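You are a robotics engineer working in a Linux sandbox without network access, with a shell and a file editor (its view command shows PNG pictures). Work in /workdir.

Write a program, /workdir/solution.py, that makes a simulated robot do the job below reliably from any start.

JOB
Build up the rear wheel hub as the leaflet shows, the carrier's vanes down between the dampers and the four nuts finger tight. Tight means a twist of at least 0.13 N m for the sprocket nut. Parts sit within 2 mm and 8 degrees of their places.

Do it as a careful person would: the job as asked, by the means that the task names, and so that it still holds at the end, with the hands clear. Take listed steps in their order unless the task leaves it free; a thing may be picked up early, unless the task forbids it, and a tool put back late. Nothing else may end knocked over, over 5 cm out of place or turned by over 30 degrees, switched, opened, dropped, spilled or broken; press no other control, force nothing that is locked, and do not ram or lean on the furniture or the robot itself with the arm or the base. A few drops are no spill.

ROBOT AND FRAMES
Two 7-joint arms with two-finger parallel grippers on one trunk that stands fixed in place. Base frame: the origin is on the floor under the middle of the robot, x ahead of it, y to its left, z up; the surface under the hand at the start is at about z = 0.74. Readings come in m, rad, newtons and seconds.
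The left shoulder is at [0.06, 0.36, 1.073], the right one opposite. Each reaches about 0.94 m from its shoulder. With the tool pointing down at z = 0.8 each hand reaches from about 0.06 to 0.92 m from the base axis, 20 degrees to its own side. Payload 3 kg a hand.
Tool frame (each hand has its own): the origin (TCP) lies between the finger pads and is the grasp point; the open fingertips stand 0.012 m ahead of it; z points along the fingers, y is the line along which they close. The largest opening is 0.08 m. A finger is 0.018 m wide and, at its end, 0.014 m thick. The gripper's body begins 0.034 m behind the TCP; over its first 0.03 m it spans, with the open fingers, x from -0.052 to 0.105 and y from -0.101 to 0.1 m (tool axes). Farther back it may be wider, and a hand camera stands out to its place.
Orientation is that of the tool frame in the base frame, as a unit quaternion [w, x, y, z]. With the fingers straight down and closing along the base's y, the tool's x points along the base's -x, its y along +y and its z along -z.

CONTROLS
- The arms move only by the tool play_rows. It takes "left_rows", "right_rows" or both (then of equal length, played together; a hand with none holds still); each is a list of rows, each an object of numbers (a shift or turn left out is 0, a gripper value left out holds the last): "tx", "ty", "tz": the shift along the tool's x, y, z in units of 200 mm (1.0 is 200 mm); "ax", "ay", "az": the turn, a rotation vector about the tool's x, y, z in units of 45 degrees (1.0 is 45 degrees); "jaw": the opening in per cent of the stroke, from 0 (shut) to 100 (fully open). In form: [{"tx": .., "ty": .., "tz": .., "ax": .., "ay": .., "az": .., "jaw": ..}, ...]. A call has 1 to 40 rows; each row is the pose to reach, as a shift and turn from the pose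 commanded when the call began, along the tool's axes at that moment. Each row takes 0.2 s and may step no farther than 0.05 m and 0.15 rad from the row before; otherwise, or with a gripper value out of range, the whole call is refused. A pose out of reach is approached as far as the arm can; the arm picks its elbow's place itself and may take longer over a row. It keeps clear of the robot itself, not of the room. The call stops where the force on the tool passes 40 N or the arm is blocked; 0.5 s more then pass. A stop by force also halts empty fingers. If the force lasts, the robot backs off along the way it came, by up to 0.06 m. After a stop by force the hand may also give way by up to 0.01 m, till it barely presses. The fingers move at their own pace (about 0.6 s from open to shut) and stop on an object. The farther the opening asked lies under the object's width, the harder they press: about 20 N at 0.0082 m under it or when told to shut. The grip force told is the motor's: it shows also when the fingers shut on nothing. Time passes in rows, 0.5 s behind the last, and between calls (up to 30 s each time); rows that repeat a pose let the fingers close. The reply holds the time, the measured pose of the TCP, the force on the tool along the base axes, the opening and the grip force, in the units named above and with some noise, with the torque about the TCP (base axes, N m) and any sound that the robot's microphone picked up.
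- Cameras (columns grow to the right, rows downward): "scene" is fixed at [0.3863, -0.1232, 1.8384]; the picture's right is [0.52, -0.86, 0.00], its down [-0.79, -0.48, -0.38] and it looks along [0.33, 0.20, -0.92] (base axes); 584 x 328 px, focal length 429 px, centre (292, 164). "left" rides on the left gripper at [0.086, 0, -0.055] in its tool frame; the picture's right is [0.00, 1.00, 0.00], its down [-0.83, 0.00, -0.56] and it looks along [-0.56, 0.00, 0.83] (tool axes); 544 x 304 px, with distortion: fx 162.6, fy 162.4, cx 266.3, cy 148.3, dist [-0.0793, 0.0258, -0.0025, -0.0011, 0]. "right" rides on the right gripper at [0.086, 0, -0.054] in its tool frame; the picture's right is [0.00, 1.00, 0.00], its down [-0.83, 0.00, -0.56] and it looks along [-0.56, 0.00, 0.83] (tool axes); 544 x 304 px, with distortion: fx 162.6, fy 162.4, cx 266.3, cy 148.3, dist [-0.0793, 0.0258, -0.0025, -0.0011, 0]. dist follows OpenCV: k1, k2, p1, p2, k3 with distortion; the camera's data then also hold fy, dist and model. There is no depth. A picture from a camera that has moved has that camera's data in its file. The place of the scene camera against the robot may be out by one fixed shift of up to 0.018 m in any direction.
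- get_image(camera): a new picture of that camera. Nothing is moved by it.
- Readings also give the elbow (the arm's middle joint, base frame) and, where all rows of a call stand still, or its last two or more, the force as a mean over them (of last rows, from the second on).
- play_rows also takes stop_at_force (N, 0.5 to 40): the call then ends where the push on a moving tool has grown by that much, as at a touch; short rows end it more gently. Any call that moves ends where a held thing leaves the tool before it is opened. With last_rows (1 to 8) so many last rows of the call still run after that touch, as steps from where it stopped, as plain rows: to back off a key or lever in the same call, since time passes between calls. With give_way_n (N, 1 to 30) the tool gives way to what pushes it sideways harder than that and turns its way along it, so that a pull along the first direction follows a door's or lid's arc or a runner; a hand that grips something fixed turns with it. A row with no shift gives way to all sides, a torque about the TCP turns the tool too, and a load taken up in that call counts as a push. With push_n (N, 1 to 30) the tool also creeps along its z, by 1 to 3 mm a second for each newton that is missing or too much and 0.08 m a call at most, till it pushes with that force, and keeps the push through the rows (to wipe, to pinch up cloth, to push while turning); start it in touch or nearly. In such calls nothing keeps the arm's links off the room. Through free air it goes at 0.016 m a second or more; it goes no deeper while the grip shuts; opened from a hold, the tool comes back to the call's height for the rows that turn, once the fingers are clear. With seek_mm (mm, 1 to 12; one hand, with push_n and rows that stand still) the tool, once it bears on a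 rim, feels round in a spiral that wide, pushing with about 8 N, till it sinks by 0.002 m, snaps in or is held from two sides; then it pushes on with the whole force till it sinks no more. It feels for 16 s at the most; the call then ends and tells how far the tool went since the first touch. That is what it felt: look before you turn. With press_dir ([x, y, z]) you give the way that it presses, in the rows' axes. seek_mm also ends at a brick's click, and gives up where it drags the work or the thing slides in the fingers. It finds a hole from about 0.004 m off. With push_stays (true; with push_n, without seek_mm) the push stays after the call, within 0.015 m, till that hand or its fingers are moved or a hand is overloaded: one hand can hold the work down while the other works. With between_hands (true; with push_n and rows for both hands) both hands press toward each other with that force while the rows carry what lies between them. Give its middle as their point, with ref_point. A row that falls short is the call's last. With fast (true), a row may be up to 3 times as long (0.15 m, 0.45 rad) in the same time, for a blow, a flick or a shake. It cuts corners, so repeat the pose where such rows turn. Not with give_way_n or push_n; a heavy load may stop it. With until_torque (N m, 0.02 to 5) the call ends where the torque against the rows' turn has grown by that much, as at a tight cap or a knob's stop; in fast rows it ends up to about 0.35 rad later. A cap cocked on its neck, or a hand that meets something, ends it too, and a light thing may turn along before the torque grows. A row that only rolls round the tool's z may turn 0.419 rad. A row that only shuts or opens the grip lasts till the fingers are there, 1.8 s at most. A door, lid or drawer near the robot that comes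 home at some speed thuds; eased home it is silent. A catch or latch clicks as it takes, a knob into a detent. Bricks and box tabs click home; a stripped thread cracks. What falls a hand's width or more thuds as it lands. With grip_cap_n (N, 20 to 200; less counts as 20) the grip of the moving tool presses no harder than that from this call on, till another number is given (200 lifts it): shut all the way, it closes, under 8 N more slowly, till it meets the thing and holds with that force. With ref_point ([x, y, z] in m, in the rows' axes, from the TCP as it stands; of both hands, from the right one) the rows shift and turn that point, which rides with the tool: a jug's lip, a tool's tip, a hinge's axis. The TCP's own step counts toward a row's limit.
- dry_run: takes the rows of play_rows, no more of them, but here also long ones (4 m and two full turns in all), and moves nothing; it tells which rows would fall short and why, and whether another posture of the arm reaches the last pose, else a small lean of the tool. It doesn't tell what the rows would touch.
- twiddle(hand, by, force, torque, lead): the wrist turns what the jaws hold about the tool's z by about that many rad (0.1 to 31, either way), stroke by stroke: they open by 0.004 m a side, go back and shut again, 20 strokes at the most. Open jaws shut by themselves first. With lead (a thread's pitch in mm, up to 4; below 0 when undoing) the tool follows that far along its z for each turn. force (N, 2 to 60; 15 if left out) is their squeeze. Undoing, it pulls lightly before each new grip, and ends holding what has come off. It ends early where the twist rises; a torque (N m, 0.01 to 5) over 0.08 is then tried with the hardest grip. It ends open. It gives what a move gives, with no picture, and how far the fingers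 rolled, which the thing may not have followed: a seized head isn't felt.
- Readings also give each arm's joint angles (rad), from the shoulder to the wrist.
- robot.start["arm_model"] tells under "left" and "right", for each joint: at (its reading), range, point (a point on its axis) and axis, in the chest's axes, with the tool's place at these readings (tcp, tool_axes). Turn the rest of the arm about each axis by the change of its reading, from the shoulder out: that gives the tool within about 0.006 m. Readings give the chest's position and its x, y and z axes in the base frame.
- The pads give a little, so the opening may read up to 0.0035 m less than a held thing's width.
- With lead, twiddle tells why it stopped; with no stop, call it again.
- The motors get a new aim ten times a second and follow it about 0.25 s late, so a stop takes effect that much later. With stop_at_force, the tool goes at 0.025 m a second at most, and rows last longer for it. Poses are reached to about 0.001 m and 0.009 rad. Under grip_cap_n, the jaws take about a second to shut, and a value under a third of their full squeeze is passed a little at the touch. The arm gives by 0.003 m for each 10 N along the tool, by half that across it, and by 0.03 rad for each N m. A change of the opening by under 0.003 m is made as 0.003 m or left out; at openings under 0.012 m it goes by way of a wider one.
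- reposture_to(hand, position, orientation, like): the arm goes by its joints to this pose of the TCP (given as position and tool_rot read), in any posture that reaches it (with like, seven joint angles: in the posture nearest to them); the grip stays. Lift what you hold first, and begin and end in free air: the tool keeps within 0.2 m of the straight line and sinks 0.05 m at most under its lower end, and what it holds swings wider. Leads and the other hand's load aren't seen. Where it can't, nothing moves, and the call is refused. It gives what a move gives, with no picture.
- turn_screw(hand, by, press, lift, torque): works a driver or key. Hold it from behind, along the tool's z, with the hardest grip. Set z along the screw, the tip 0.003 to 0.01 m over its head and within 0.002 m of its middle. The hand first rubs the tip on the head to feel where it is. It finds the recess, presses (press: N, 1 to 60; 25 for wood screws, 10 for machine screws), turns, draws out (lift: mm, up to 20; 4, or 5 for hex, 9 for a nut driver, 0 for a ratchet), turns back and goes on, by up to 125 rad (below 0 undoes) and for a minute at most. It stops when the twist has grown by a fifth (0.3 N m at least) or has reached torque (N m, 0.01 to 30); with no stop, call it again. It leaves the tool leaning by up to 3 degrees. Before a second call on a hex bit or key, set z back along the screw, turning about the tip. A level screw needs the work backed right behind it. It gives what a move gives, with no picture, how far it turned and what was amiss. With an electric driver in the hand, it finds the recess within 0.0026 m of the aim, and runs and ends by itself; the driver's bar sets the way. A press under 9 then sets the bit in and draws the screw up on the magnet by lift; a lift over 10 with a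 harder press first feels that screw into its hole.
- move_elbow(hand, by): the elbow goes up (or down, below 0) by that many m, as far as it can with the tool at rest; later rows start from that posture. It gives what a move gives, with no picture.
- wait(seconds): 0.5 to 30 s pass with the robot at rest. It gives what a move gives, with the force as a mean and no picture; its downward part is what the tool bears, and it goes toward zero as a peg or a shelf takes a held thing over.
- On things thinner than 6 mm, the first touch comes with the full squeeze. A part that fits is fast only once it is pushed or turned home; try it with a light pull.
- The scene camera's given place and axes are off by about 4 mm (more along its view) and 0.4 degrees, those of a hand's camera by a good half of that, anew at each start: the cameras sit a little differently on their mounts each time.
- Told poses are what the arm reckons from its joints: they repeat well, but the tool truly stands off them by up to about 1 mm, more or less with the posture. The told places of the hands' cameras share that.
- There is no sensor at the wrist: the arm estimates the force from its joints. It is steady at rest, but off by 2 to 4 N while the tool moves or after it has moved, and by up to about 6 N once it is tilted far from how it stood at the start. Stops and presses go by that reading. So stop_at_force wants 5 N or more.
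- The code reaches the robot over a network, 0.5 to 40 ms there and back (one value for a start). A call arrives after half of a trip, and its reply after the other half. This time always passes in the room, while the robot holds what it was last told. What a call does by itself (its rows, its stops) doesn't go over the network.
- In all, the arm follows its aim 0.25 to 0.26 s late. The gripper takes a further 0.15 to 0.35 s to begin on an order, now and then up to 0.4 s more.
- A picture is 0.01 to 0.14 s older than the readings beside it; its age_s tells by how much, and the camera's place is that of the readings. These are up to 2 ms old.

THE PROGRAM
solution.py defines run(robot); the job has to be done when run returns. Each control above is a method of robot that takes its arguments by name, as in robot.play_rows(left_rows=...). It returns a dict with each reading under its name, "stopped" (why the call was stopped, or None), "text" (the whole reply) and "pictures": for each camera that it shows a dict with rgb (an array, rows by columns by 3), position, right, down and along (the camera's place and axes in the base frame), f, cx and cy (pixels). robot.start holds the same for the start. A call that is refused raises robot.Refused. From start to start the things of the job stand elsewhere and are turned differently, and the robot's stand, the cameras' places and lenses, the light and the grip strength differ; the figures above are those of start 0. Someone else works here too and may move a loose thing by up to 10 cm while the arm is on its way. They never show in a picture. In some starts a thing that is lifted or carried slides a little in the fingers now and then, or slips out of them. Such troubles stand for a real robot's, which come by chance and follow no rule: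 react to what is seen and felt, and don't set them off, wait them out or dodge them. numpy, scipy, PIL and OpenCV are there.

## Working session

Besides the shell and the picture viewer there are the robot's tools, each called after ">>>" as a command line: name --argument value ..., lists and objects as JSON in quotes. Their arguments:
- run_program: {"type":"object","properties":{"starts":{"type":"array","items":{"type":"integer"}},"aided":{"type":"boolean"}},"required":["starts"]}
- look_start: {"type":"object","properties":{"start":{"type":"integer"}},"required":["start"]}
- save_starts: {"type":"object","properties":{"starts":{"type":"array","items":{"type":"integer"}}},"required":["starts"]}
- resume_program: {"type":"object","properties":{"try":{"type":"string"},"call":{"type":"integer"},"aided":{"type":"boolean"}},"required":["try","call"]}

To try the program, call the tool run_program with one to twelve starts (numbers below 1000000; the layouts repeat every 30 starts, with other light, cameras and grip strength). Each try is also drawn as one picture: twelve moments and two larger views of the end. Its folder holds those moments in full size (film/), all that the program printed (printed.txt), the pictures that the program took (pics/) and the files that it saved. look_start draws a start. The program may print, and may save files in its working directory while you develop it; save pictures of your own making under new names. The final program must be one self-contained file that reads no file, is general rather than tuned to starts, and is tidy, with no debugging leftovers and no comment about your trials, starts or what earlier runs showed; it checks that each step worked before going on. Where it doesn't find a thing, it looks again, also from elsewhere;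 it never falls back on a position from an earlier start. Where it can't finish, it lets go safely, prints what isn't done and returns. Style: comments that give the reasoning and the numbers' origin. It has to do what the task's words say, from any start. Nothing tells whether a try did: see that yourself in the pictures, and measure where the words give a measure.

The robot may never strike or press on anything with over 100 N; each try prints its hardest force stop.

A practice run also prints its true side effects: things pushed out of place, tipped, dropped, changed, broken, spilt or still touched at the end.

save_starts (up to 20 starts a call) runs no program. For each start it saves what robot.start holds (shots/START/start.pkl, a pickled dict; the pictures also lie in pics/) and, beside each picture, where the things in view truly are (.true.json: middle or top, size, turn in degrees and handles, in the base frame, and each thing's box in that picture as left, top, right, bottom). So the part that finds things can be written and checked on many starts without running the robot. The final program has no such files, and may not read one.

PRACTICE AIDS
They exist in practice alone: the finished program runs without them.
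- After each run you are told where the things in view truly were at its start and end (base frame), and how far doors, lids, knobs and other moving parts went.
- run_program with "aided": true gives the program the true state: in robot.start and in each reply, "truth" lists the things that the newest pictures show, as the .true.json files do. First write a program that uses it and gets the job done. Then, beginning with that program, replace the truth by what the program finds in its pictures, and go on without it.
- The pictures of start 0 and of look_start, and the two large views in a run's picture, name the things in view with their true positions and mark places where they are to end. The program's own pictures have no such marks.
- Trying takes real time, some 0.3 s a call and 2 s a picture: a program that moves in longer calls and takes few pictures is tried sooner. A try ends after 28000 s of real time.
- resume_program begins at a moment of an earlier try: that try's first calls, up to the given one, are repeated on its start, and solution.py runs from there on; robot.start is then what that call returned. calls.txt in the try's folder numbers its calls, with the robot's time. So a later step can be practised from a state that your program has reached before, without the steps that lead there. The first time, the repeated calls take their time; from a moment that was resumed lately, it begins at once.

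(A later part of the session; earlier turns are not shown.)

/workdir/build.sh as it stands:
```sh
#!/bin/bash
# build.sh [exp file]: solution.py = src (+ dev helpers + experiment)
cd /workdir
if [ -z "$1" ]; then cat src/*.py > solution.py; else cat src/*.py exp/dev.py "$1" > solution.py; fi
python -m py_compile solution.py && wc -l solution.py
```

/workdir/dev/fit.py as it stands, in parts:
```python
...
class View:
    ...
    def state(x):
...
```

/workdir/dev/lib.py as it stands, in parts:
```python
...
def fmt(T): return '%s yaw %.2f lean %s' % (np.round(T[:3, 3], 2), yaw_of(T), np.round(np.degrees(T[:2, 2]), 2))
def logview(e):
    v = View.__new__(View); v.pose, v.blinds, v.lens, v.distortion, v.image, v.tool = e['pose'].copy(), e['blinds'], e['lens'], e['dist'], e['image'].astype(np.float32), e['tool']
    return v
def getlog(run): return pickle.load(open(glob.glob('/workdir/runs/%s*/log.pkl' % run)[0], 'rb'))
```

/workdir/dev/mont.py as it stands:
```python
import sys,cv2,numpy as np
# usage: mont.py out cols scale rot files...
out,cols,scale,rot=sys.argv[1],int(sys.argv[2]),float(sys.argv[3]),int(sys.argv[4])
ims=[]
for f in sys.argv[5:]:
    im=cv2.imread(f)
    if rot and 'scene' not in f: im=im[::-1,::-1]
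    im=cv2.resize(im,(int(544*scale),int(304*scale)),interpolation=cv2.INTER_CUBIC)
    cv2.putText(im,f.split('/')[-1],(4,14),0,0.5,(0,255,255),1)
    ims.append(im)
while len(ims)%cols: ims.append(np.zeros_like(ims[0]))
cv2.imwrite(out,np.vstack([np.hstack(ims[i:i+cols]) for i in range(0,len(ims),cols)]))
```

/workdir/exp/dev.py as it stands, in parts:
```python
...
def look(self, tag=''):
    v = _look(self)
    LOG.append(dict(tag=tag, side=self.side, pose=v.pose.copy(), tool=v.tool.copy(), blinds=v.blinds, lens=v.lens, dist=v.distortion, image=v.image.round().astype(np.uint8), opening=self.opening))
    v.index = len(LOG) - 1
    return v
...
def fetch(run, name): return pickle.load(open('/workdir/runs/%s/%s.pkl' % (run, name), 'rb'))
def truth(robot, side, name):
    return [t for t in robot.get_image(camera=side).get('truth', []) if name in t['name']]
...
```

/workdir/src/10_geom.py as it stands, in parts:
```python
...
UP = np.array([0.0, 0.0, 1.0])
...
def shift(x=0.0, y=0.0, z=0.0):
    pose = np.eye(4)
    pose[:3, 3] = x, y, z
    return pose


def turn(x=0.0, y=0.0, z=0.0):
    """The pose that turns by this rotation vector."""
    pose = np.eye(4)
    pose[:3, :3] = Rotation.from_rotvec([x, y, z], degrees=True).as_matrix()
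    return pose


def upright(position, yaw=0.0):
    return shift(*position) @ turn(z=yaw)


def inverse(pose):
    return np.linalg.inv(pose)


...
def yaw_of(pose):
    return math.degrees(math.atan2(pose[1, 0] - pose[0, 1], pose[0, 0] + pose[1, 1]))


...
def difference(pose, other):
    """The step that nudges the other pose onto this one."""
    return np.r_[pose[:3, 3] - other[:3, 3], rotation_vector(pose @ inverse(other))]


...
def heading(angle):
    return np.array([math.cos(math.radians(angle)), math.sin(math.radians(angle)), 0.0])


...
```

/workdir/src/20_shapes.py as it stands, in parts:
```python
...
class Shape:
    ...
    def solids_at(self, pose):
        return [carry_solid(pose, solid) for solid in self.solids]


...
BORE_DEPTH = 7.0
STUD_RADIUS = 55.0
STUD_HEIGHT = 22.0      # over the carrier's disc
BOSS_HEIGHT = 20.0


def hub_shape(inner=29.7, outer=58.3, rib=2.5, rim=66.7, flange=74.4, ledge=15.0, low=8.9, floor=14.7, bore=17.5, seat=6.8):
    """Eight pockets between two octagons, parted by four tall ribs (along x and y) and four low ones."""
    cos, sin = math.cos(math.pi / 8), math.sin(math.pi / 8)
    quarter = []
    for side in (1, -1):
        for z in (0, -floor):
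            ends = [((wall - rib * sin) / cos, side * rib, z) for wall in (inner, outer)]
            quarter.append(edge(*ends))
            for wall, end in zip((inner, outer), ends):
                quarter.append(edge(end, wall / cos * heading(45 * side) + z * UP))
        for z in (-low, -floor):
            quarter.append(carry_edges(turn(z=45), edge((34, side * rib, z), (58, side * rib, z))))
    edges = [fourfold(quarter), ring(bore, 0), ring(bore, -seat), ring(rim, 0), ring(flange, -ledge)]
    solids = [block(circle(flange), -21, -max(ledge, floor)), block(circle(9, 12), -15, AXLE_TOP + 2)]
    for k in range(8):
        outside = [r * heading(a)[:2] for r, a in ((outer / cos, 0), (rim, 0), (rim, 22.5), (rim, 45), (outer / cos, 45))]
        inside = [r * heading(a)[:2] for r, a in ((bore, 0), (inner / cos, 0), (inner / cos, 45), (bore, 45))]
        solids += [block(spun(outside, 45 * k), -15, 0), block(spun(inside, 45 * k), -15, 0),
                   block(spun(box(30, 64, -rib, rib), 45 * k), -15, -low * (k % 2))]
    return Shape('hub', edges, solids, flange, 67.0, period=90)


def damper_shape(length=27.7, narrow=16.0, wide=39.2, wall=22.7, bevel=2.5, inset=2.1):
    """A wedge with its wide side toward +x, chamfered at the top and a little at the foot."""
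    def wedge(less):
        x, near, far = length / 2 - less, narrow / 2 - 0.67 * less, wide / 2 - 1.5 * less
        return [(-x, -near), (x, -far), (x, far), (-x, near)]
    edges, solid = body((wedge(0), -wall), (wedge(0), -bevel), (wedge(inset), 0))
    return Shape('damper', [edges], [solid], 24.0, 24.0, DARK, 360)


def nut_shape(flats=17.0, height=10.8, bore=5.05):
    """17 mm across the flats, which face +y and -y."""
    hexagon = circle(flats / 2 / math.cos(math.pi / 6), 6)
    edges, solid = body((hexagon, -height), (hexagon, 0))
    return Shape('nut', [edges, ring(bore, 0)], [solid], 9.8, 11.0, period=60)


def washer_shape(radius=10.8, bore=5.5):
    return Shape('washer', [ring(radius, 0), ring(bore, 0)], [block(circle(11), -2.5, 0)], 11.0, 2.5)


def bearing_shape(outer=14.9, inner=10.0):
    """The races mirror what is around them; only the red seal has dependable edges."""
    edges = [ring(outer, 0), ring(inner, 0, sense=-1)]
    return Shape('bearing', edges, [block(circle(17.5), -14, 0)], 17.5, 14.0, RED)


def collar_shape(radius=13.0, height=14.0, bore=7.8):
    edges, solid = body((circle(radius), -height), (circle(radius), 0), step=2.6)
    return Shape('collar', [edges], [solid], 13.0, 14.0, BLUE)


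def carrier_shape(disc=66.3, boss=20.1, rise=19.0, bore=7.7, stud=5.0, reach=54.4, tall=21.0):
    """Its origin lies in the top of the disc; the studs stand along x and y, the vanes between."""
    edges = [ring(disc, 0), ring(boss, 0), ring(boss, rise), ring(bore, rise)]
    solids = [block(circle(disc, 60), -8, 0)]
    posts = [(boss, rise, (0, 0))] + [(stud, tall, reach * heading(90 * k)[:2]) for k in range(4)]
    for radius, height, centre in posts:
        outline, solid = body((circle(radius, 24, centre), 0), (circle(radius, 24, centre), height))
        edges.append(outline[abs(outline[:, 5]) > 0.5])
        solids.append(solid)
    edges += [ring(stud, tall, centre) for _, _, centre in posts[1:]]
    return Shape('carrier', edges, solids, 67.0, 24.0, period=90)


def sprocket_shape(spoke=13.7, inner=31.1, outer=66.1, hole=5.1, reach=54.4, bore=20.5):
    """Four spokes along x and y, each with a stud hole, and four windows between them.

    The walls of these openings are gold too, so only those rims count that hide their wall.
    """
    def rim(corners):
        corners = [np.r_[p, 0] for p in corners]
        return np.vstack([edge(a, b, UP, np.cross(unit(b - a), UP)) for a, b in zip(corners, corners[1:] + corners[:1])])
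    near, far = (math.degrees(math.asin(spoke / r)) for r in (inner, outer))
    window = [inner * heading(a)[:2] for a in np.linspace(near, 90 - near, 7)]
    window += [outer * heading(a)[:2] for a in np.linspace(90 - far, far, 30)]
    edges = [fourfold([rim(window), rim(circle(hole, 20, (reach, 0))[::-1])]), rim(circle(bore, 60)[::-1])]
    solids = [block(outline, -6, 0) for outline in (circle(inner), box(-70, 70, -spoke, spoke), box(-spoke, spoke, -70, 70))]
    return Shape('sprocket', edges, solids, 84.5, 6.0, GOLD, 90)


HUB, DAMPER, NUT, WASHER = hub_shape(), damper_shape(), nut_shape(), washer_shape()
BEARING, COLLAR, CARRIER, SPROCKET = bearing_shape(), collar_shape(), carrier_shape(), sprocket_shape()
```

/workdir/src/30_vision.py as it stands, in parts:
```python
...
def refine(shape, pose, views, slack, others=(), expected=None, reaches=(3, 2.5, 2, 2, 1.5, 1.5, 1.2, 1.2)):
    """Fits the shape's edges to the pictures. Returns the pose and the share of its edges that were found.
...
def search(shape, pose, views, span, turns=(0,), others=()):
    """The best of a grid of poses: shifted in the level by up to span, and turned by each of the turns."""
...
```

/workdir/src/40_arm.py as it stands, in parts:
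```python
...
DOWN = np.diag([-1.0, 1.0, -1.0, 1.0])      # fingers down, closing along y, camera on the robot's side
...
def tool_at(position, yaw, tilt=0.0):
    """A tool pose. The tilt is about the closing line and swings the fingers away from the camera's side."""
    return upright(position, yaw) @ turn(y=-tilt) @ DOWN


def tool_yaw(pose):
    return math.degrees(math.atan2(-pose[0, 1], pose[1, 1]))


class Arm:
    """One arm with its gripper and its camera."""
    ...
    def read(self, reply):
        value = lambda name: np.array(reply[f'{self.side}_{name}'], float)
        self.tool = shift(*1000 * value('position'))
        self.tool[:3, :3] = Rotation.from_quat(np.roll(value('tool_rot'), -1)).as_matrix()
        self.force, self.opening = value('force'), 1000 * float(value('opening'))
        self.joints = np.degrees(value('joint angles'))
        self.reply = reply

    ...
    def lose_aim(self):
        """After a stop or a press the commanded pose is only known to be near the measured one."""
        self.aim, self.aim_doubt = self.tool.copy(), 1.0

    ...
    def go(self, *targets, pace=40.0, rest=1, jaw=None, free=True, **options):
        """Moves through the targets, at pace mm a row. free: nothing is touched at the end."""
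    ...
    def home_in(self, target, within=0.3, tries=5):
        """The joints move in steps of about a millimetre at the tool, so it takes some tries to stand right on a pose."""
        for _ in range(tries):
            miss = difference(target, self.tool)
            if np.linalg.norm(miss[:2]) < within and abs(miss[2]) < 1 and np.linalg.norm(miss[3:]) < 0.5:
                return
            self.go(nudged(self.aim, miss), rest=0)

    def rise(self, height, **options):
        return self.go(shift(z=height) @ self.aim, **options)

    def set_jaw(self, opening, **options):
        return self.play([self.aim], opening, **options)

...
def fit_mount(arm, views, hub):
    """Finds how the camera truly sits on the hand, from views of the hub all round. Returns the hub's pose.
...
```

```bash
cd /workdir; python - <<'E'
import re
s=open('src/20_shapes.py').read()
def sig(name,args):
    global s
    s=re.sub(r'def %s\(.*\):'%name,'def %s(%s):'%(name,args),s)
sig('hub_shape','inner=29.7, outer=58.4, rib=2.3, rim=66.5, flange=74.6, ledge=15.0, low=9.0, floor=14.6, bore=17.5, seat=6.9')
sig('damper_shape','length=27.6, narrow=16.0, wide=39.1, wall=22.4, bevel=2.3, inset=1.7')
sig('washer_shape','radius=10.7, bore=5.45')
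sig('nut_shape','flats=16.9, height=10.9, bore=5.05')
sig('carrier_shape','disc=66.1, boss=20.0, rise=19.1, bore=7.9, stud=4.8, reach=54.15, tall=20.7')
sig('sprocket_shape','spoke=13.65, inner=31.1, outer=65.7, hole=5.05, reach=54.1, bore=20.4')
sig('bearing_shape','outer=14.8, inner=9.95')
sig('collar_shape','radius=12.5, height=14.0, bore=7.8')
s=s.replace("STUD_RADIUS = 55.0","STUD_RADIUS = 54.1").replace("STUD_HEIGHT = 22.0","STUD_HEIGHT = 21.7").replace("BOSS_HEIGHT = 20.0","BOSS_HEIGHT = 19.1")
open('src/20_shapes.py','w').write(s)
s=open('src/40_arm.py').read()
s=s.replace('''        """After a stop or a press the commanded pose is only known to be near the measured one."""
        self.aim, self.aim_doubt = self.tool.copy(), 1.0''','''        """After a stop or a press the commanded pose lies off the measured one by what the arm gives."""
        along = self.tool[:3, 2]
        self.aim, self.aim_doubt = shift(*0.35 * along * max(0.0, -self.force @ along)) @ self.tool, 2.0''')
open('src/40_arm.py','w').write(s)
E
cat > dev/t5.py <<'E'
exec(open('/workdir/dev/lib.py').read())
new=getlog('011'); st=pickle.load(open('runs/011_start0/state.pkl','rb'))
class A: pass
out={}
for side,told,idx,z in (('left',st['tl'],range(4),806.6),('right',st['tr'],range(4,8),807.3)):
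    a=A(); a.mount=told.copy(); views=[logview(new[i]) for i in idx]
    for v in views: v.pose=v.tool@told
    hub=fit_mount(a,views,upright((680,63,807),1)); print(difference(a.mount,told).round(2),fmt(hub))
    for v in views:
        T,q=refine(HUB,hub,[v],(10,10,10,1,1,10)); print('   ',fmt(T),q)
    a.mount=shift(z=hub[2,3]-z)@a.mount; hub[2,3]=z
    out[side]=(inverse(told)@a.mount,hub); print(difference(a.mount,told).round(2))
    for v in [logview(e) for e in getlog('012') if e['side']==side and e['tag']=='hub']:
        v.pose=v.tool@a.mount; T,q=refine(HUB,hub,[v],(10,10,10,1,1,10)); print('   sweep',fmt(T),q)
pickle.dump(out,open('runs/011_start0/cal.pkl','wb'))
E
python dev/t5.py
```

```text
[-0.34  0.51 -0.22 -0.08 -0.3   0.16] [679.1   62.29 809.55] yaw 0.99 lean [ 0.29 -0.12]
    [679.25  62.44 809.32] yaw 0.73 lean [ 0.2 -0. ] 0.7449186991869918
    [679.    62.36 809.53] yaw 0.97 lean [ 0.29 -0.27] 0.7822990844354019
    [678.95  62.26 809.63] yaw 1.19 lean [0.18 0.06] 0.7997967479674797
    [679.2   62.11 809.69] yaw 0.99 lean [ 0.11 -0.21] 0.7580971659919028
[-0.34  0.51  2.72 -0.08 -0.3   0.16]
   sweep [679.01  62.25 806.57] yaw 0.84 lean [ 0.29 -0.1 ] 0.762641898864809
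   sweep [678.64  62.26 806.24] yaw 0.79 lean [0.32 0.09] 0.7918410041841004
   sweep [678.78  62.18 806.71] yaw 0.96 lean [ 0.39 -0.26] 0.7899073120494335
   sweep [678.98  62.46 806.54] yaw 0.93 lean [ 0.41 -0.17] 0.835030549898167
   sweep [678.59  62.15 806.55] yaw 0.81 lean [0.18 0.07] 0.842720510095643
   sweep [678.49  62.02 806.52] yaw 0.99 lean [ 0.4  -0.36] 0.7645914396887159
[ 1.61 -1.51  1.53  0.07 -0.15  0.05] [680.01  62.67 809.78] yaw 1.43 lean [-0.01 -0.05]
    [680.02  62.68 810.  ] yaw 1.25 lean [ 0.   -0.13] 0.7512899896800825
    [680.    62.8  809.75] yaw 1.41 lean [-0.   0.1] 0.7256728778467909
    [679.99  62.58 809.82] yaw 1.49 lean [-0.03 -0.06] 0.7549120992761117
    [680.01  62.75 809.73] yaw 1.54 lean [-0.09 -0.04] 0.8055842812823164
[ 1.61 -1.51  4.01  0.07 -0.15  0.05]
   sweep [679.93  62.5  807.65] yaw 1.41 lean [0.12 0.01] 0.7126436781609196
   sweep [680.09  62.53 807.33] yaw 1.14 lean [-0.22  0.05] 0.8507306889352818
   sweep [680.04  62.67 807.67] yaw 1.24 lean [-0.04  0.27] 0.7556237218813906
   sweep [680.15  62.56 807.3 ] yaw 1.27 lean [0.   0.04] 0.7594291539245668
   sweep [679.98  62.39 807.61] yaw 1.40 lean [-0.17  0.2 ] 0.7074468085106383
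   sweep [679.89  62.58 807.07] yaw 1.21 lean [-0.27  0.4 ] 0.7497603068072867
```

```bash
cd /workdir; tail -1 runs/012_start0/calls.txt; cat >> exp/dev.py <<'E'
def arms(robot):
    L, R = Arm(robot, 'left'), Arm(robot, 'right')
    cal = fetch('011_start0', 'cal')
    for a in (L, R):
        a.mount = a.told_mount @ cal[a.side][0]; a.hub = cal[a.side][1]
    return L, R
FLAT = (5, 5, 1.5, 0.3, 0.3, 5)
def xpick(a, shape, pose, grasp, width, turns=(0,), high=50, cap=None, margin=12, others=()):
    g = pose @ grasp; yaw = tool_yaw(g)
    a.go(shift(*40 * heading(yaw) + high * UP) @ g, jaw=80, rest=2)
    v1 = a.look(shape.name)
    pose, q = refine(shape, search(shape, pose, [v1], 8, turns), [v1], FLAT); print('far', fmt(pose), q)
    if not shape.period: pose = upright(pose[:3, 3], yaw_of(pose))
    a.go(shift(z=25) @ upright(pose[:3, 3], yaw_of(pose)) @ grasp, jaw=min(80, width + 2 * margin), rest=2)
    v2 = a.look(shape.name)
    print('near', fmt(refine(shape, pose, [v2], FLAT)[0]))
    pose, q = refine(shape, pose, [v1, v2], FLAT); print('both', fmt(pose), q)
    pose = upright(pose[:3, 3], yaw_of(pose))
    a.go(pose @ grasp, pace=10); a.home_in(pose @ grasp)
    a.set_jaw(0, **({'grip_cap_n': cap} if cap else {}))
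    held = inverse(a.tool) @ pose; print('held', fmt(DOWN @ held))
    a.rise(25, pace=10)
    return xheld(a, shape, held)
def xheld(a, shape, held):
    v = a.look(shape.name + ' held')
    T, q = refine(shape, v.tool @ held, [v], (2, 2, 2, 2, 2, 3)); print('in hand', fmt(DOWN @ inverse(v.tool) @ T), q)
    return held
def xsee(a, shape, pose, others=(), slack=(3, 3, 1, 0.3, 0.3, 2)):
    v = a.look(shape.name)
    T, q = refine(shape, pose, [v], slack, others); print('see', shape.name, fmt(T), q)
    return T
E
cat > exp/e3.py <<'E'
def body_(robot):
    L, R = arms(robot)
    R.go(tool_at((640, -300, 900), 0))
    held = xpick(R, BEARING, upright((635, -308, 758)), tool_at((0, 0, 3), 0), 35)
    hub = R.hub
    def over(z): return upright(hub[:3, 3] + z * UP, 30) @ inverse(held)
    R.rise(100); R.go(over(59 + 14 + 6), rest=2)
    hub = xsee(R, HUB, hub, BEARING.solids_at(R.tool @ held))
    xheld(R, BEARING, held)
    R.home_in(over(59 + 14 + 3))
    R.go(over(59), pace=3, stop_at_force=8)
    R.look()
    R.go(over(23), pace=5, stop_at_force=8)
    R.look()
    R.set_jaw(50)
    R.look()
    R.rise(60); 
    T = xsee(R, BEARING, hub @ shift(z=8), slack=(2, 2, 5, 1, 1, 1))
    print(truth(robot, 'right', 'bearing'))
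E
./build.sh exp/e3.py
```

```text
258 334.7 s play_rows
655 solution.py
```

>>> resume_program --try "012_start0" --call 258 --aided true

```text
start 0: the program ran to its end; ended at 357 s after 27 calls; force stops 0; side effects: none; picture: runs/013_start0/film.png
truly, at the start (base frame, m): rear wheel hub middle [0.833, 0.059, 0.803], turned -89.0 degrees; wheel bearing middle [0.635, -0.308, 0.751], turned -4.0 degrees; rubber damper middle [0.627, 0.447, 0.756], turned 0.0 degrees; rubber damper middle [0.627, 0.379, 0.756], turned -6.0 degrees; rubber damper middle [0.627, 0.311, 0.756], turned 7.0 degrees; rubber damper middle [0.627, 0.243, 0.756], turned -2.0 degrees; rubber damper middle [0.695, 0.447, 0.756], turned 0.0 degrees; rubber damper middle [0.695, 0.379, 0.756], turned -6.0 degrees; rubber damper middle [0.695, 0.311, 0.756], turned 7.0 degrees; rubber damper middle [0.695, 0.243, 0.756], turned -2.0 degrees; sprocket carrier middle [0.676, -0.152, 0.767], turned -90.0 degrees; gold sprocket middle [0.805, -0.284, 0.767], turned -90.0 degrees; steel washer middle [0.825, 0.435, 0.753], turned -90.0 degrees; steel washer middle [0.825, 0.375, 0.753], turned -90.0 degrees; steel washer middle [0.825, 0.315, 0.753], turned -90.0 degrees; steel washer middle [0.825, 0.255, 0.753], turned -90.0 degrees
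truly, at the end (base frame, m): rear wheel hub middle [0.68, 0.063, 0.803], turned -89.0 degrees; wheel bearing middle [0.68, 0.063, 0.807], turned 26.0 degrees; rubber damper middle [0.627, 0.447, 0.756], turned 0.0 degrees; rubber damper middle [0.627, 0.379, 0.756], turned -6.0 degrees; rubber damper middle [0.627, 0.311, 0.756], turned 7.0 degrees; rubber damper middle [0.627, 0.243, 0.756], turned -2.0 degrees; rubber damper middle [0.695, 0.447, 0.756], turned 0.0 degrees; rubber damper middle [0.695, 0.379, 0.756], turned -6.0 degrees; rubber damper middle [0.695, 0.311, 0.756], turned 7.0 degrees; rubber damper middle [0.695, 0.243, 0.756], turned -2.0 degrees; sprocket carrier middle [0.676, -0.152, 0.767], turned -90.0 degrees; gold sprocket middle [0.805, -0.284, 0.767], turned -90.0 degrees; steel washer middle [0.825, 0.435, 0.753], turned -90.0 degrees; steel washer middle [0.825, 0.375, 0.753], turned -90.0 degrees; steel washer middle [0.825, 0.315, 0.753], turned -90.0 degrees; steel washer middle [0.825, 0.255, 0.753], turned -90.0 degrees
  r t335.9 n3 [ 640.  -300.3  900.1] y-0.0 err [ 0.  -0.3  0.1] [-0.2 -0.2 -0. ] F [ 0.1 -1.5 -1.1] op 79.9/0   
  r t337.4 n5 [ 675.  -308.8  810.6] y0.1 err [ 0.  -0.8 -0.4] [-0.1 -0.1  0.1] F [-0.8 -1.6  1.1] op 79.9/0   
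far [ 634.66 -308.06  757.67] yaw -0.00 lean [0.02 0.01] 0.958904109589041
  r t338.8 n4 [ 634.6 -307.7  785.8] y0.1 err [-0.1  0.4  0.1] [-0.1 -0.1  0.1] F [-0.1 -0.2  0. ] op 59.1/0   
near [ 635.31 -307.75  757.42] yaw -0.00 lean [-0.03  0.01]
both [ 634.58 -307.98  757.98] yaw -0.00 lean [0.04 0.02] 0.9383561643835616
  r t340.3 n4 [ 634.3 -307.8  760.6] y-0.0 err [-0.3  0.2 -0.4] [0.3 0.2 0. ] F [-0.7 -2.7 -1. ] op 59.1/0   
  r t341.0 n1 [ 634.4 -307.8  760.7] y0.1 err [-0.4  0.3 -0.5] [0.1 0.  0.1] F [-1.3 -2.7 -1. ] op 59.1/0   
  r t342.8 n1 [ 634.4 -307.8  760.6] y0.1 err [-0.4  0.3 -0.6] [0.1 0.  0.1] F [-1.3 -2.7 -0.9] op 34.3/20   
held [ 0.18 -0.17 -2.62] yaw -0.12 lean [ 0.11 -0.11]
  r t344.1 n4 [ 634.6 -308.3  786.1] y0.1 err [-0.2 -0.2 -0.1] [0.1 0.  0.1] F [-2.3 -1.2 -1.9] op 34.3/20   
in hand [ 0.26 -0.21 -2.54] yaw -0.12 lean [-0.18  0.26] 0.7671232876712328
  r t345.5 n4 [ 634.9 -307.9  886.1] y0.1 err [ 0.2  0.3 -0.1] [0.1 0.  0.1] F [-1.8 -3.   0.8] op 34.3/20   
  r t348.5 n12 [680.3  62.6 889.2] y30.0 err [ 0.5 -0.1  0.3] [ 0.1 -0.1 -0.1] F [ 0.  -1.4 -1.5] op 34.3/20   
see hub [679.84  62.41 807.43] yaw 1.28 lean [ 0.07 -0.01] 0.7386831275720165
in hand [ 0.65 -0.15 -2.84] yaw -0.12 lean [-0.66 -0.15] 0.8493150684931506
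  r t349.4 n1 [680.5  62.3 885.8] y29.9 err [ 1.  -0.2 -0.2] [ 0.1 -0.1 -0.2] F [-0.9 -1.8  1.1] op 34.3/20   
  r t350.2 n1 [679.5  62.5 886.1] y30.4 err [ 0.9 -0.2 -0.1] [-0.   0.3  0. ] F [-0.5 -1.5  0.7] op 34.3/20   
  r t352.1 n7 [679.7  62.2 869.1] y30.0 err [ 0.1 -0.3  0.1] [-0.1  0.2 -0.1] F [-3.9 -2.1  1.1] op 34.3/20 {'stop_at_force': 8}  
  r t354.5 n9 [680.   62.2 832.9] y30.0 err [ 0.4 -0.3 -0.1] [-0.1  0.2 -0.1] F [-4.5 -3.3  1.9] op 34.3/20 {'stop_at_force': 8}  
  r t355.9 n1 [680.   62.1 832.6] y30.0 err [ 0.3 -0.3 -0.4] [-0.1  0.2 -0.1] F [-0.3 -0.7  0.7] op 50.2/0   
  r t357.0 n3 [680.2  62.  892.8] y30.0 err [ 0.5 -0.4 -0.2] [-0.  -0.1 -0.1] F [-1.4 -1.4  0. ] op 50.2/0   
see bearing [679.19  61.73 814.97] yaw 1.28 lean [-0.01  0.13] 0.8082191780821918
[{'name': 'wheel bearing', 'centre': [0.68, 0.063, 0.807], 'size': [0.035, 0.035, 0.014], 'yaw': 26.0, 'tilt': 0, 'foot_top_z': [0.8, 0.814]}]
```

```bash
cd /workdir; cut -c1-260 runs/013_start0/printed.txt | head -20; python dev/mont.py tmp/m0.png 3 1.15 1 $(ls runs/013_start0/pics/*right.png | tail -9)
```

```text
  r t335.9 n3 [ 640.  -300.3  900.1] y-0.0 err [ 0.  -0.3  0.1] [-0.2 -0.2 -0. ] F [ 0.1 -1.5 -1.1] op 79.9/0   
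  r t337.4 n5 [ 675.  -308.8  810.6] y0.1 err [ 0.  -0.8 -0.4] [-0.1 -0.1  0.1] F [-0.8 -1.6  1.1] op 79.9/0   
far [ 634.66 -308.06  757.67] yaw -0.00 lean [0.02 0.01] 0.958904109589041
  r t338.8 n4 [ 634.6 -307.7  785.8] y0.1 err [-0.1  0.4  0.1] [-0.1 -0.1  0.1] F [-0.1 -0.2  0. ] op 59.1/0   
near [ 635.31 -307.75  757.42] yaw -0.00 lean [-0.03  0.01]
both [ 634.58 -307.98  757.98] yaw -0.00 lean [0.04 0.02] 0.9383561643835616
  r t340.3 n4 [ 634.3 -307.8  760.6] y-0.0 err [-0.3  0.2 -0.4] [0.3 0.2 0. ] F [-0.7 -2.7 -1. ] op 59.1/0   
  r t341.0 n1 [ 634.4 -307.8  760.7] y0.1 err [-0.4  0.3 -0.5] [0.1 0.  0.1] F [-1.3 -2.7 -1. ] op 59.1/0   
  r t342.8 n1 [ 634.4 -307.8  760.6] y0.1 err [-0.4  0.3 -0.6] [0.1 0.  0.1] F [-1.3 -2.7 -0.9] op 34.3/20   
held [ 0.18 -0.17 -2.62] yaw -0.12 lean [ 0.11 -0.11]
  r t344.1 n4 [ 634.6 -308.3  786.1] y0.1 err [-0.2 -0.2 -0.1] [0.1 0.  0.1] F [-2.3 -1.2 -1.9] op 34.3/20   
in hand [ 0.26 -0.21 -2.54] yaw -0.12 lean [-0.18  0.26] 0.7671232876712328
  r t345.5 n4 [ 634.9 -307.9  886.1] y0.1 err [ 0.2  0.3 -0.1] [0.1 0.  0.1] F [-1.8 -3.   0.8] op 34.3/20   
  r t348.5 n12 [680.3  62.6 889.2] y30.0 err [ 0.5 -0.1  0.3] [ 0.1 -0.1 -0.1] F [ 0.  -1.4 -1.5] op 34.3/20   
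see hub [679.84  62.41 807.43] yaw 1.28 lean [ 0.07 -0.01] 0.7386831275720165
in hand [ 0.65 -0.15 -2.84] yaw -0.12 lean [-0.66 -0.15] 0.8493150684931506
  r t349.4 n1 [680.5  62.3 885.8] y29.9 err [ 1.  -0.2 -0.2] [ 0.1 -0.1 -0.2] F [-0.9 -1.8  1.1] op 34.3/20   
  r t350.2 n1 [679.5  62.5 886.1] y30.4 err [ 0.9 -0.2 -0.1] [-0.   0.3  0. ] F [-0.5 -1.5  0.7] op 34.3/20   
  r t352.1 n7 [679.7  62.2 869.1] y30.0 err [ 0.1 -0.3  0.1] [-0.1  0.2 -0.1] F [-3.9 -2.1  1.1] op 34.3/20 {'stop_at_force': 8}  
  r t354.5 n9 [680.   62.2 832.9] y30.0 err [ 0.4 -0.3 -0.1] [-0.1  0.2 -0.1] F [-4.5 -3.3  1.9] op 34.3/20 {'stop_at_force': 8}  
```

View /workdir/tmp/m0.png

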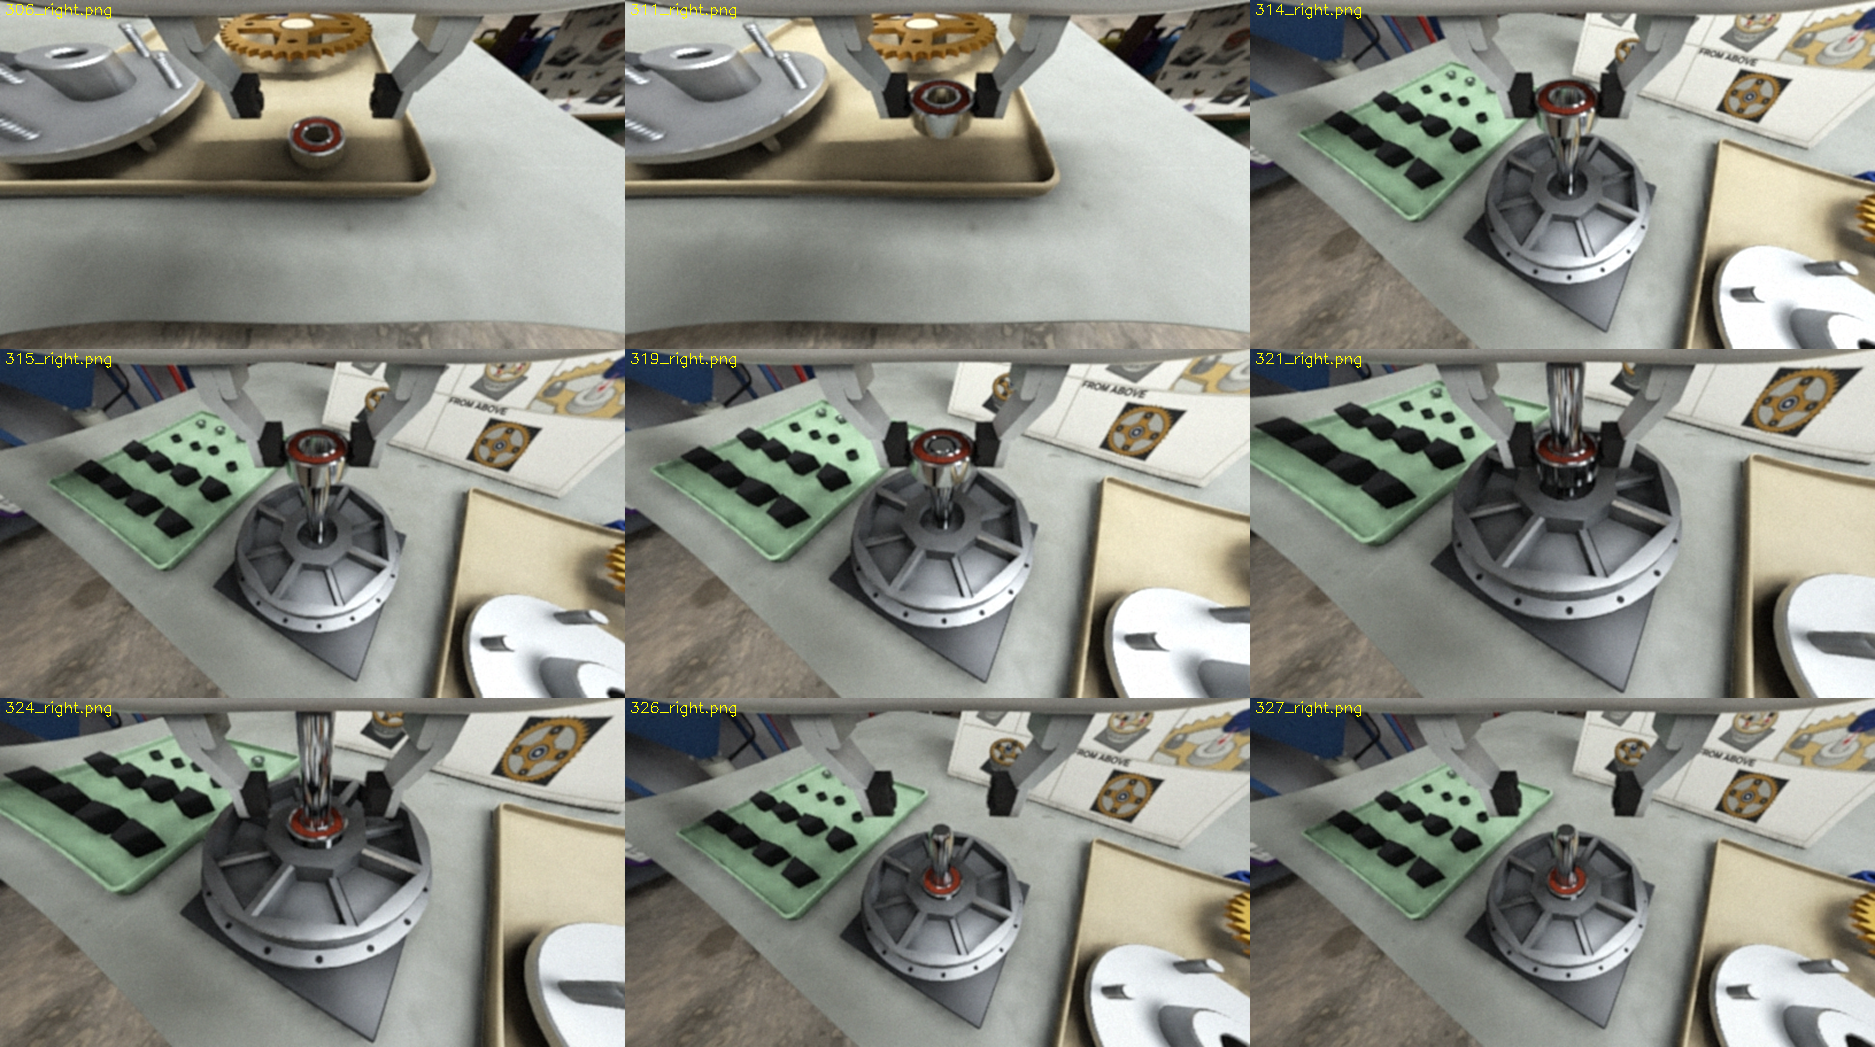

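View /workdir/runs/013_start0/film.png

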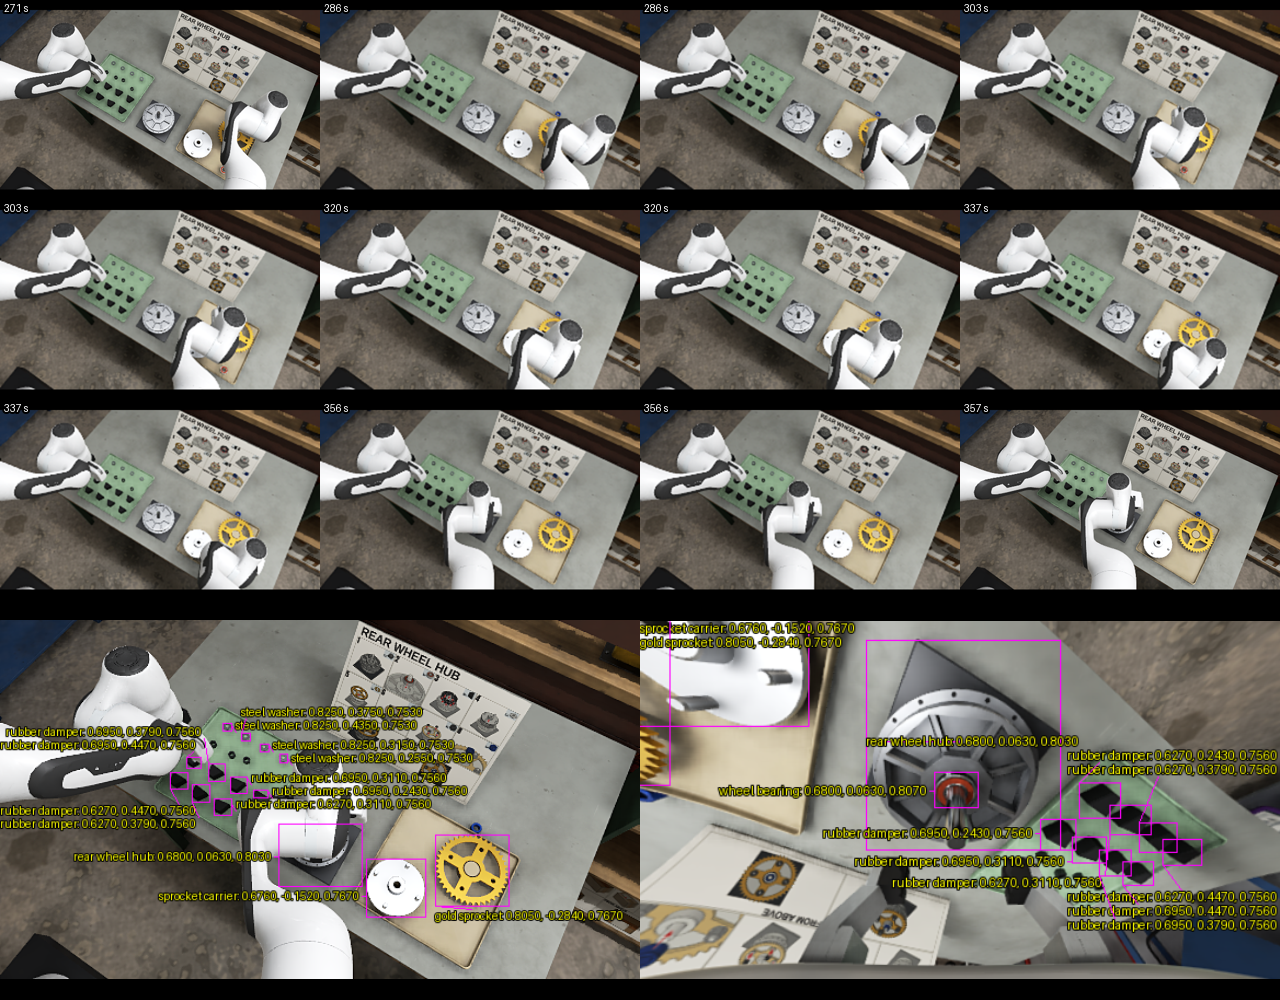

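```bash
cd /workdir; tail -1 runs/013_start0/calls.txt; cat >> exp/dev.py <<'E'
def damper_grasp(side, flip, h=4):
    return tool_at((6.9, -2.9 * side, h), 22.5 * side + 180 * flip)
def pocket(hub, k, up=0): return hub @ turn(z=22.5 + 45 * k) @ shift(44, 0, 9.4 + up)
E
cat > exp/e4.py <<'E'
def body_(robot):
    L, R = arms(robot)
    R.go(tool_at((600, -350, 950), 0))
    hub = L.hub; placed = []
    for (x, y, yaw), k, side, flip in (((695, 243, -2), 0, 1, 0), ((627, 243, -2), 1, -1, 0), ((695, 311, 7), 7, 1, 1)):
        L.go(tool_at((x, y, 880), 180 * flip))
        held = xpick(L, DAMPER, upright((x, y, 768), yaw), damper_grasp(side, flip), 36, turns=range(-8, 9, 4), margin=6)
        L.rise(110)
        T = pocket(hub, k) @ inverse(held)
        L.go(tool_at(hub[:3, 3] + 100 * UP, tool_yaw(T)), rest=2)
        hub = xsee(L, HUB, hub, DAMPER.solids_at(L.tool @ held) + placed); hub = upright(hub[:3, 3], yaw_of(hub))
        L.go(pocket(hub, k, 85) @ inverse(held), pocket(hub, k, 18) @ inverse(held), pace=20, rest=2)
        L.home_in(pocket(hub, k, 18) @ inverse(held))
        xheld(L, DAMPER, held)
        L.go(pocket(hub, k, 9.5) @ inverse(held), pace=2, stop_at_force=8)
        L.look()
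        L.set_jaw(44)
        L.look()
        L.rise(70)
        xsee(L, DAMPER, pocket(hub, k), HUB.solids_at(hub) + placed, (2, 2, 4, 3, 3, 3)); print(fmt(pocket(hub, k)))
        placed += DAMPER.solids_at(pocket(hub, k))
    print(truth(robot, 'left', 'damper'))
E
./build.sh exp/e4.py
```

```text
285 357.1 s get_image
661 solution.py
```

>>> resume_program --try "013_start0" --call 285 --aided true

```text
start 0: the program ran to its end; ended at 436 s after 80 calls; force stops 0; side effects: none; picture: runs/014_start0/film.png
truly, at the start (base frame, m): rear wheel hub middle [0.833, 0.059, 0.803], turned -89.0 degrees; wheel bearing middle [0.635, -0.308, 0.751], turned -4.0 degrees; rubber damper middle [0.627, 0.447, 0.756], turned 0.0 degrees; rubber damper middle [0.627, 0.379, 0.756], turned -6.0 degrees; rubber damper middle [0.627, 0.311, 0.756], turned 7.0 degrees; rubber damper middle [0.627, 0.243, 0.756], turned -2.0 degrees; rubber damper middle [0.695, 0.447, 0.756], turned 0.0 degrees; rubber damper middle [0.695, 0.379, 0.756], turned -6.0 degrees; rubber damper middle [0.695, 0.311, 0.756], turned 7.0 degrees; rubber damper middle [0.695, 0.243, 0.756], turned -2.0 degrees; sprocket carrier middle [0.676, -0.152, 0.767], turned -90.0 degrees; gold sprocket middle [0.805, -0.284, 0.767], turned -90.0 degrees; steel washer middle [0.825, 0.435, 0.753], turned -90.0 degrees; steel washer middle [0.825, 0.375, 0.753], turned -90.0 degrees; steel washer middle [0.825, 0.315, 0.753], turned -90.0 degrees; steel washer middle [0.825, 0.255, 0.753], turned -90.0 degrees
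truly, at the end (base frame, m): rear wheel hub middle [0.68, 0.063, 0.803], turned -89.0 degrees; wheel bearing middle [0.68, 0.063, 0.807], turned 26.0 degrees; rubber damper middle [0.627, 0.447, 0.756], turned 0.0 degrees; rubber damper middle [0.627, 0.379, 0.756], turned -6.0 degrees; rubber damper middle [0.627, 0.311, 0.756], turned 7.0 degrees; rubber damper middle [0.696, 0.104, 0.804], turned 68.0 degrees; rubber damper middle [0.695, 0.447, 0.756], turned 0.0 degrees; rubber damper middle [0.695, 0.379, 0.756], turned -6.0 degrees; rubber damper middle [0.721, 0.047, 0.804], turned -21.0 degrees; rubber damper middle [0.72, 0.08, 0.804], turned 24.0 degrees; sprocket carrier middle [0.676, -0.152, 0.767], turned -90.0 degrees; gold sprocket middle [0.805, -0.284, 0.767], turned -90.0 degrees; steel washer middle [0.825, 0.435, 0.753], turned -90.0 degrees; steel washer middle [0.825, 0.375, 0.753], turned -90.0 degrees; steel washer middle [0.825, 0.315, 0.753], turned -90.0 degrees; steel washer middle [0.825, 0.255, 0.753], turned -90.0 degrees
-0.1 -0.6  3.1] op 34.3/20   
held [ 5.17 -4.99 -4.11] yaw 157.22 lean [-0.14 -0.08]
  l t425.1 n4 [702.  309.2 796.4] y-150.5 err [ 0.6  0.3 -0. ] [ 0.  -0.1  0. ] F [ 0.1 -1.2 -0.2] op 34.3/20   
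in hand [ 5.56 -5.09 -4.54] yaw 156.50 lean [-0.95  0.11] 0.9607843137254902
  l t426.5 n4 [701.3 308.8 906.5] y-150.5 err [-0.3 -0.2  0.1] [-0.   0.1  0. ] F [-1.2 -0.2  0.3] op 34.3/19   
  l t428.8 n9 [679.9  62.6 907.1] y-178.9 err [0.9 0.1 0.7] [-0.6 -0.  -0. ] F [ 0.1 -0.3 -0.6] op 34.3/21   
see hub [679.    62.92 806.65] yaw 1.22 lean [-0.07  0.06] 0.8255555555555556
  l t431.4 n9 [725.3  42.5 838.1] y-178.3 err [ 0.   0.4 -0.1] [ 0.3 -0.2  0.2] F [ 0.4 -1.5  0.4] op 34.3/20   
  l t432.1 n1 [725.1  42.2 838.1] y-178.9 err [-0.2  0.3 -0.1] [ 0.2  0.2 -0.2] F [ 0.5 -1.3  0. ] op 34.3/20   
in hand [ 5.34 -5.2  -4.36] yaw 155.59 lean [-0.41  0.57] 0.75
  l t433.9 n6 [725.6  42.  830. ] y-178.9 err [ 0.3 -0.1  0.3] [ 0.   0.3 -0.4] F [ 0.6 -2.1  0.2] op 34.3/20 {'stop_at_force': 8}  
  l t434.8 n1 [725.6  42.1 830. ] y-178.3 err [0.2 0.  0.2] [0.  0.2 0.4] F [ 0.3 -1.8  0.2] op 44.3/0   
  l t436.0 n3 [725.2  42.2 899.7] y-178.3 err [-0.2  0.1 -0.1] [0.  0.2 0.4] F [-0.7  0.3 -0.7] op 44.3/0   
see damper [721.13  47.32 817.54] yaw -20.17 lean [-0.97  1.05] 0.9607843137254902
[720.    46.95 816.05] yaw -21.28 lean [0. 0.]
[{'name': 'rubber damper', 'centre': [0.627, 0.447, 0.756], 'size': [0.028, 0.039, 0.024], 'yaw': 0.0, 'tilt': 0, 'foot_top_z': [0.744, 0.768]}, {'name': 'rubber damper', 'centre': [0.627, 0.379, 0.756], 'size': [0.028, 0.039, 0.024], 'yaw': -6.0, 'tilt': 0, 'foot_top_z': [0.744, 0.768]}, {'name': 'rubber damper', 'centre': [0.627, 0.311, 0.756], 'size': [0.028, 0.039, 0.024], 'yaw': 7.0, 'tilt': 0, 'foot_top_z': [0.744, 0.768]}, {'name': 'rubber damper', 'centre': [0.696, 0.104, 0.804], 'size': [0.028, 0.039, 0.024], 'yaw': 68.0, 'tilt': 0, 'foot_top_z': [0.792, 0.816]}, {'name': 'rubber damper', 'centre': [0.695, 0.447, 0.756], 'size': [0.028, 0.039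, 0.024], 'yaw': 0.0, 'tilt': 0, 'foot_top_z': [0.744, 0.768]}, {'name': 'rubber damper', 'centre': [0.695, 0.379, 0.756], 'size': [0.028, 0.039, 0.024], 'yaw': -6.0, 'tilt': 0, 'foot_top_z': [0.744, 0.768]}, {'name': 'rubber damper', 'centre': [0.721, 0.047, 0.804], 'size': [0.028, 0.039, 0.024], 'yaw': -21.0, 'tilt': 0, 'foot_top_z': [0.792, 0.816]}, {'name': 'rubber damper', 'centre': [0.72, 0.08, 0.804], 'size': [0.028, 0.039, 0.024], 'yaw': 24.0, 'tilt': 0, 'foot_top_z': [0.792, 0.816]}]
```

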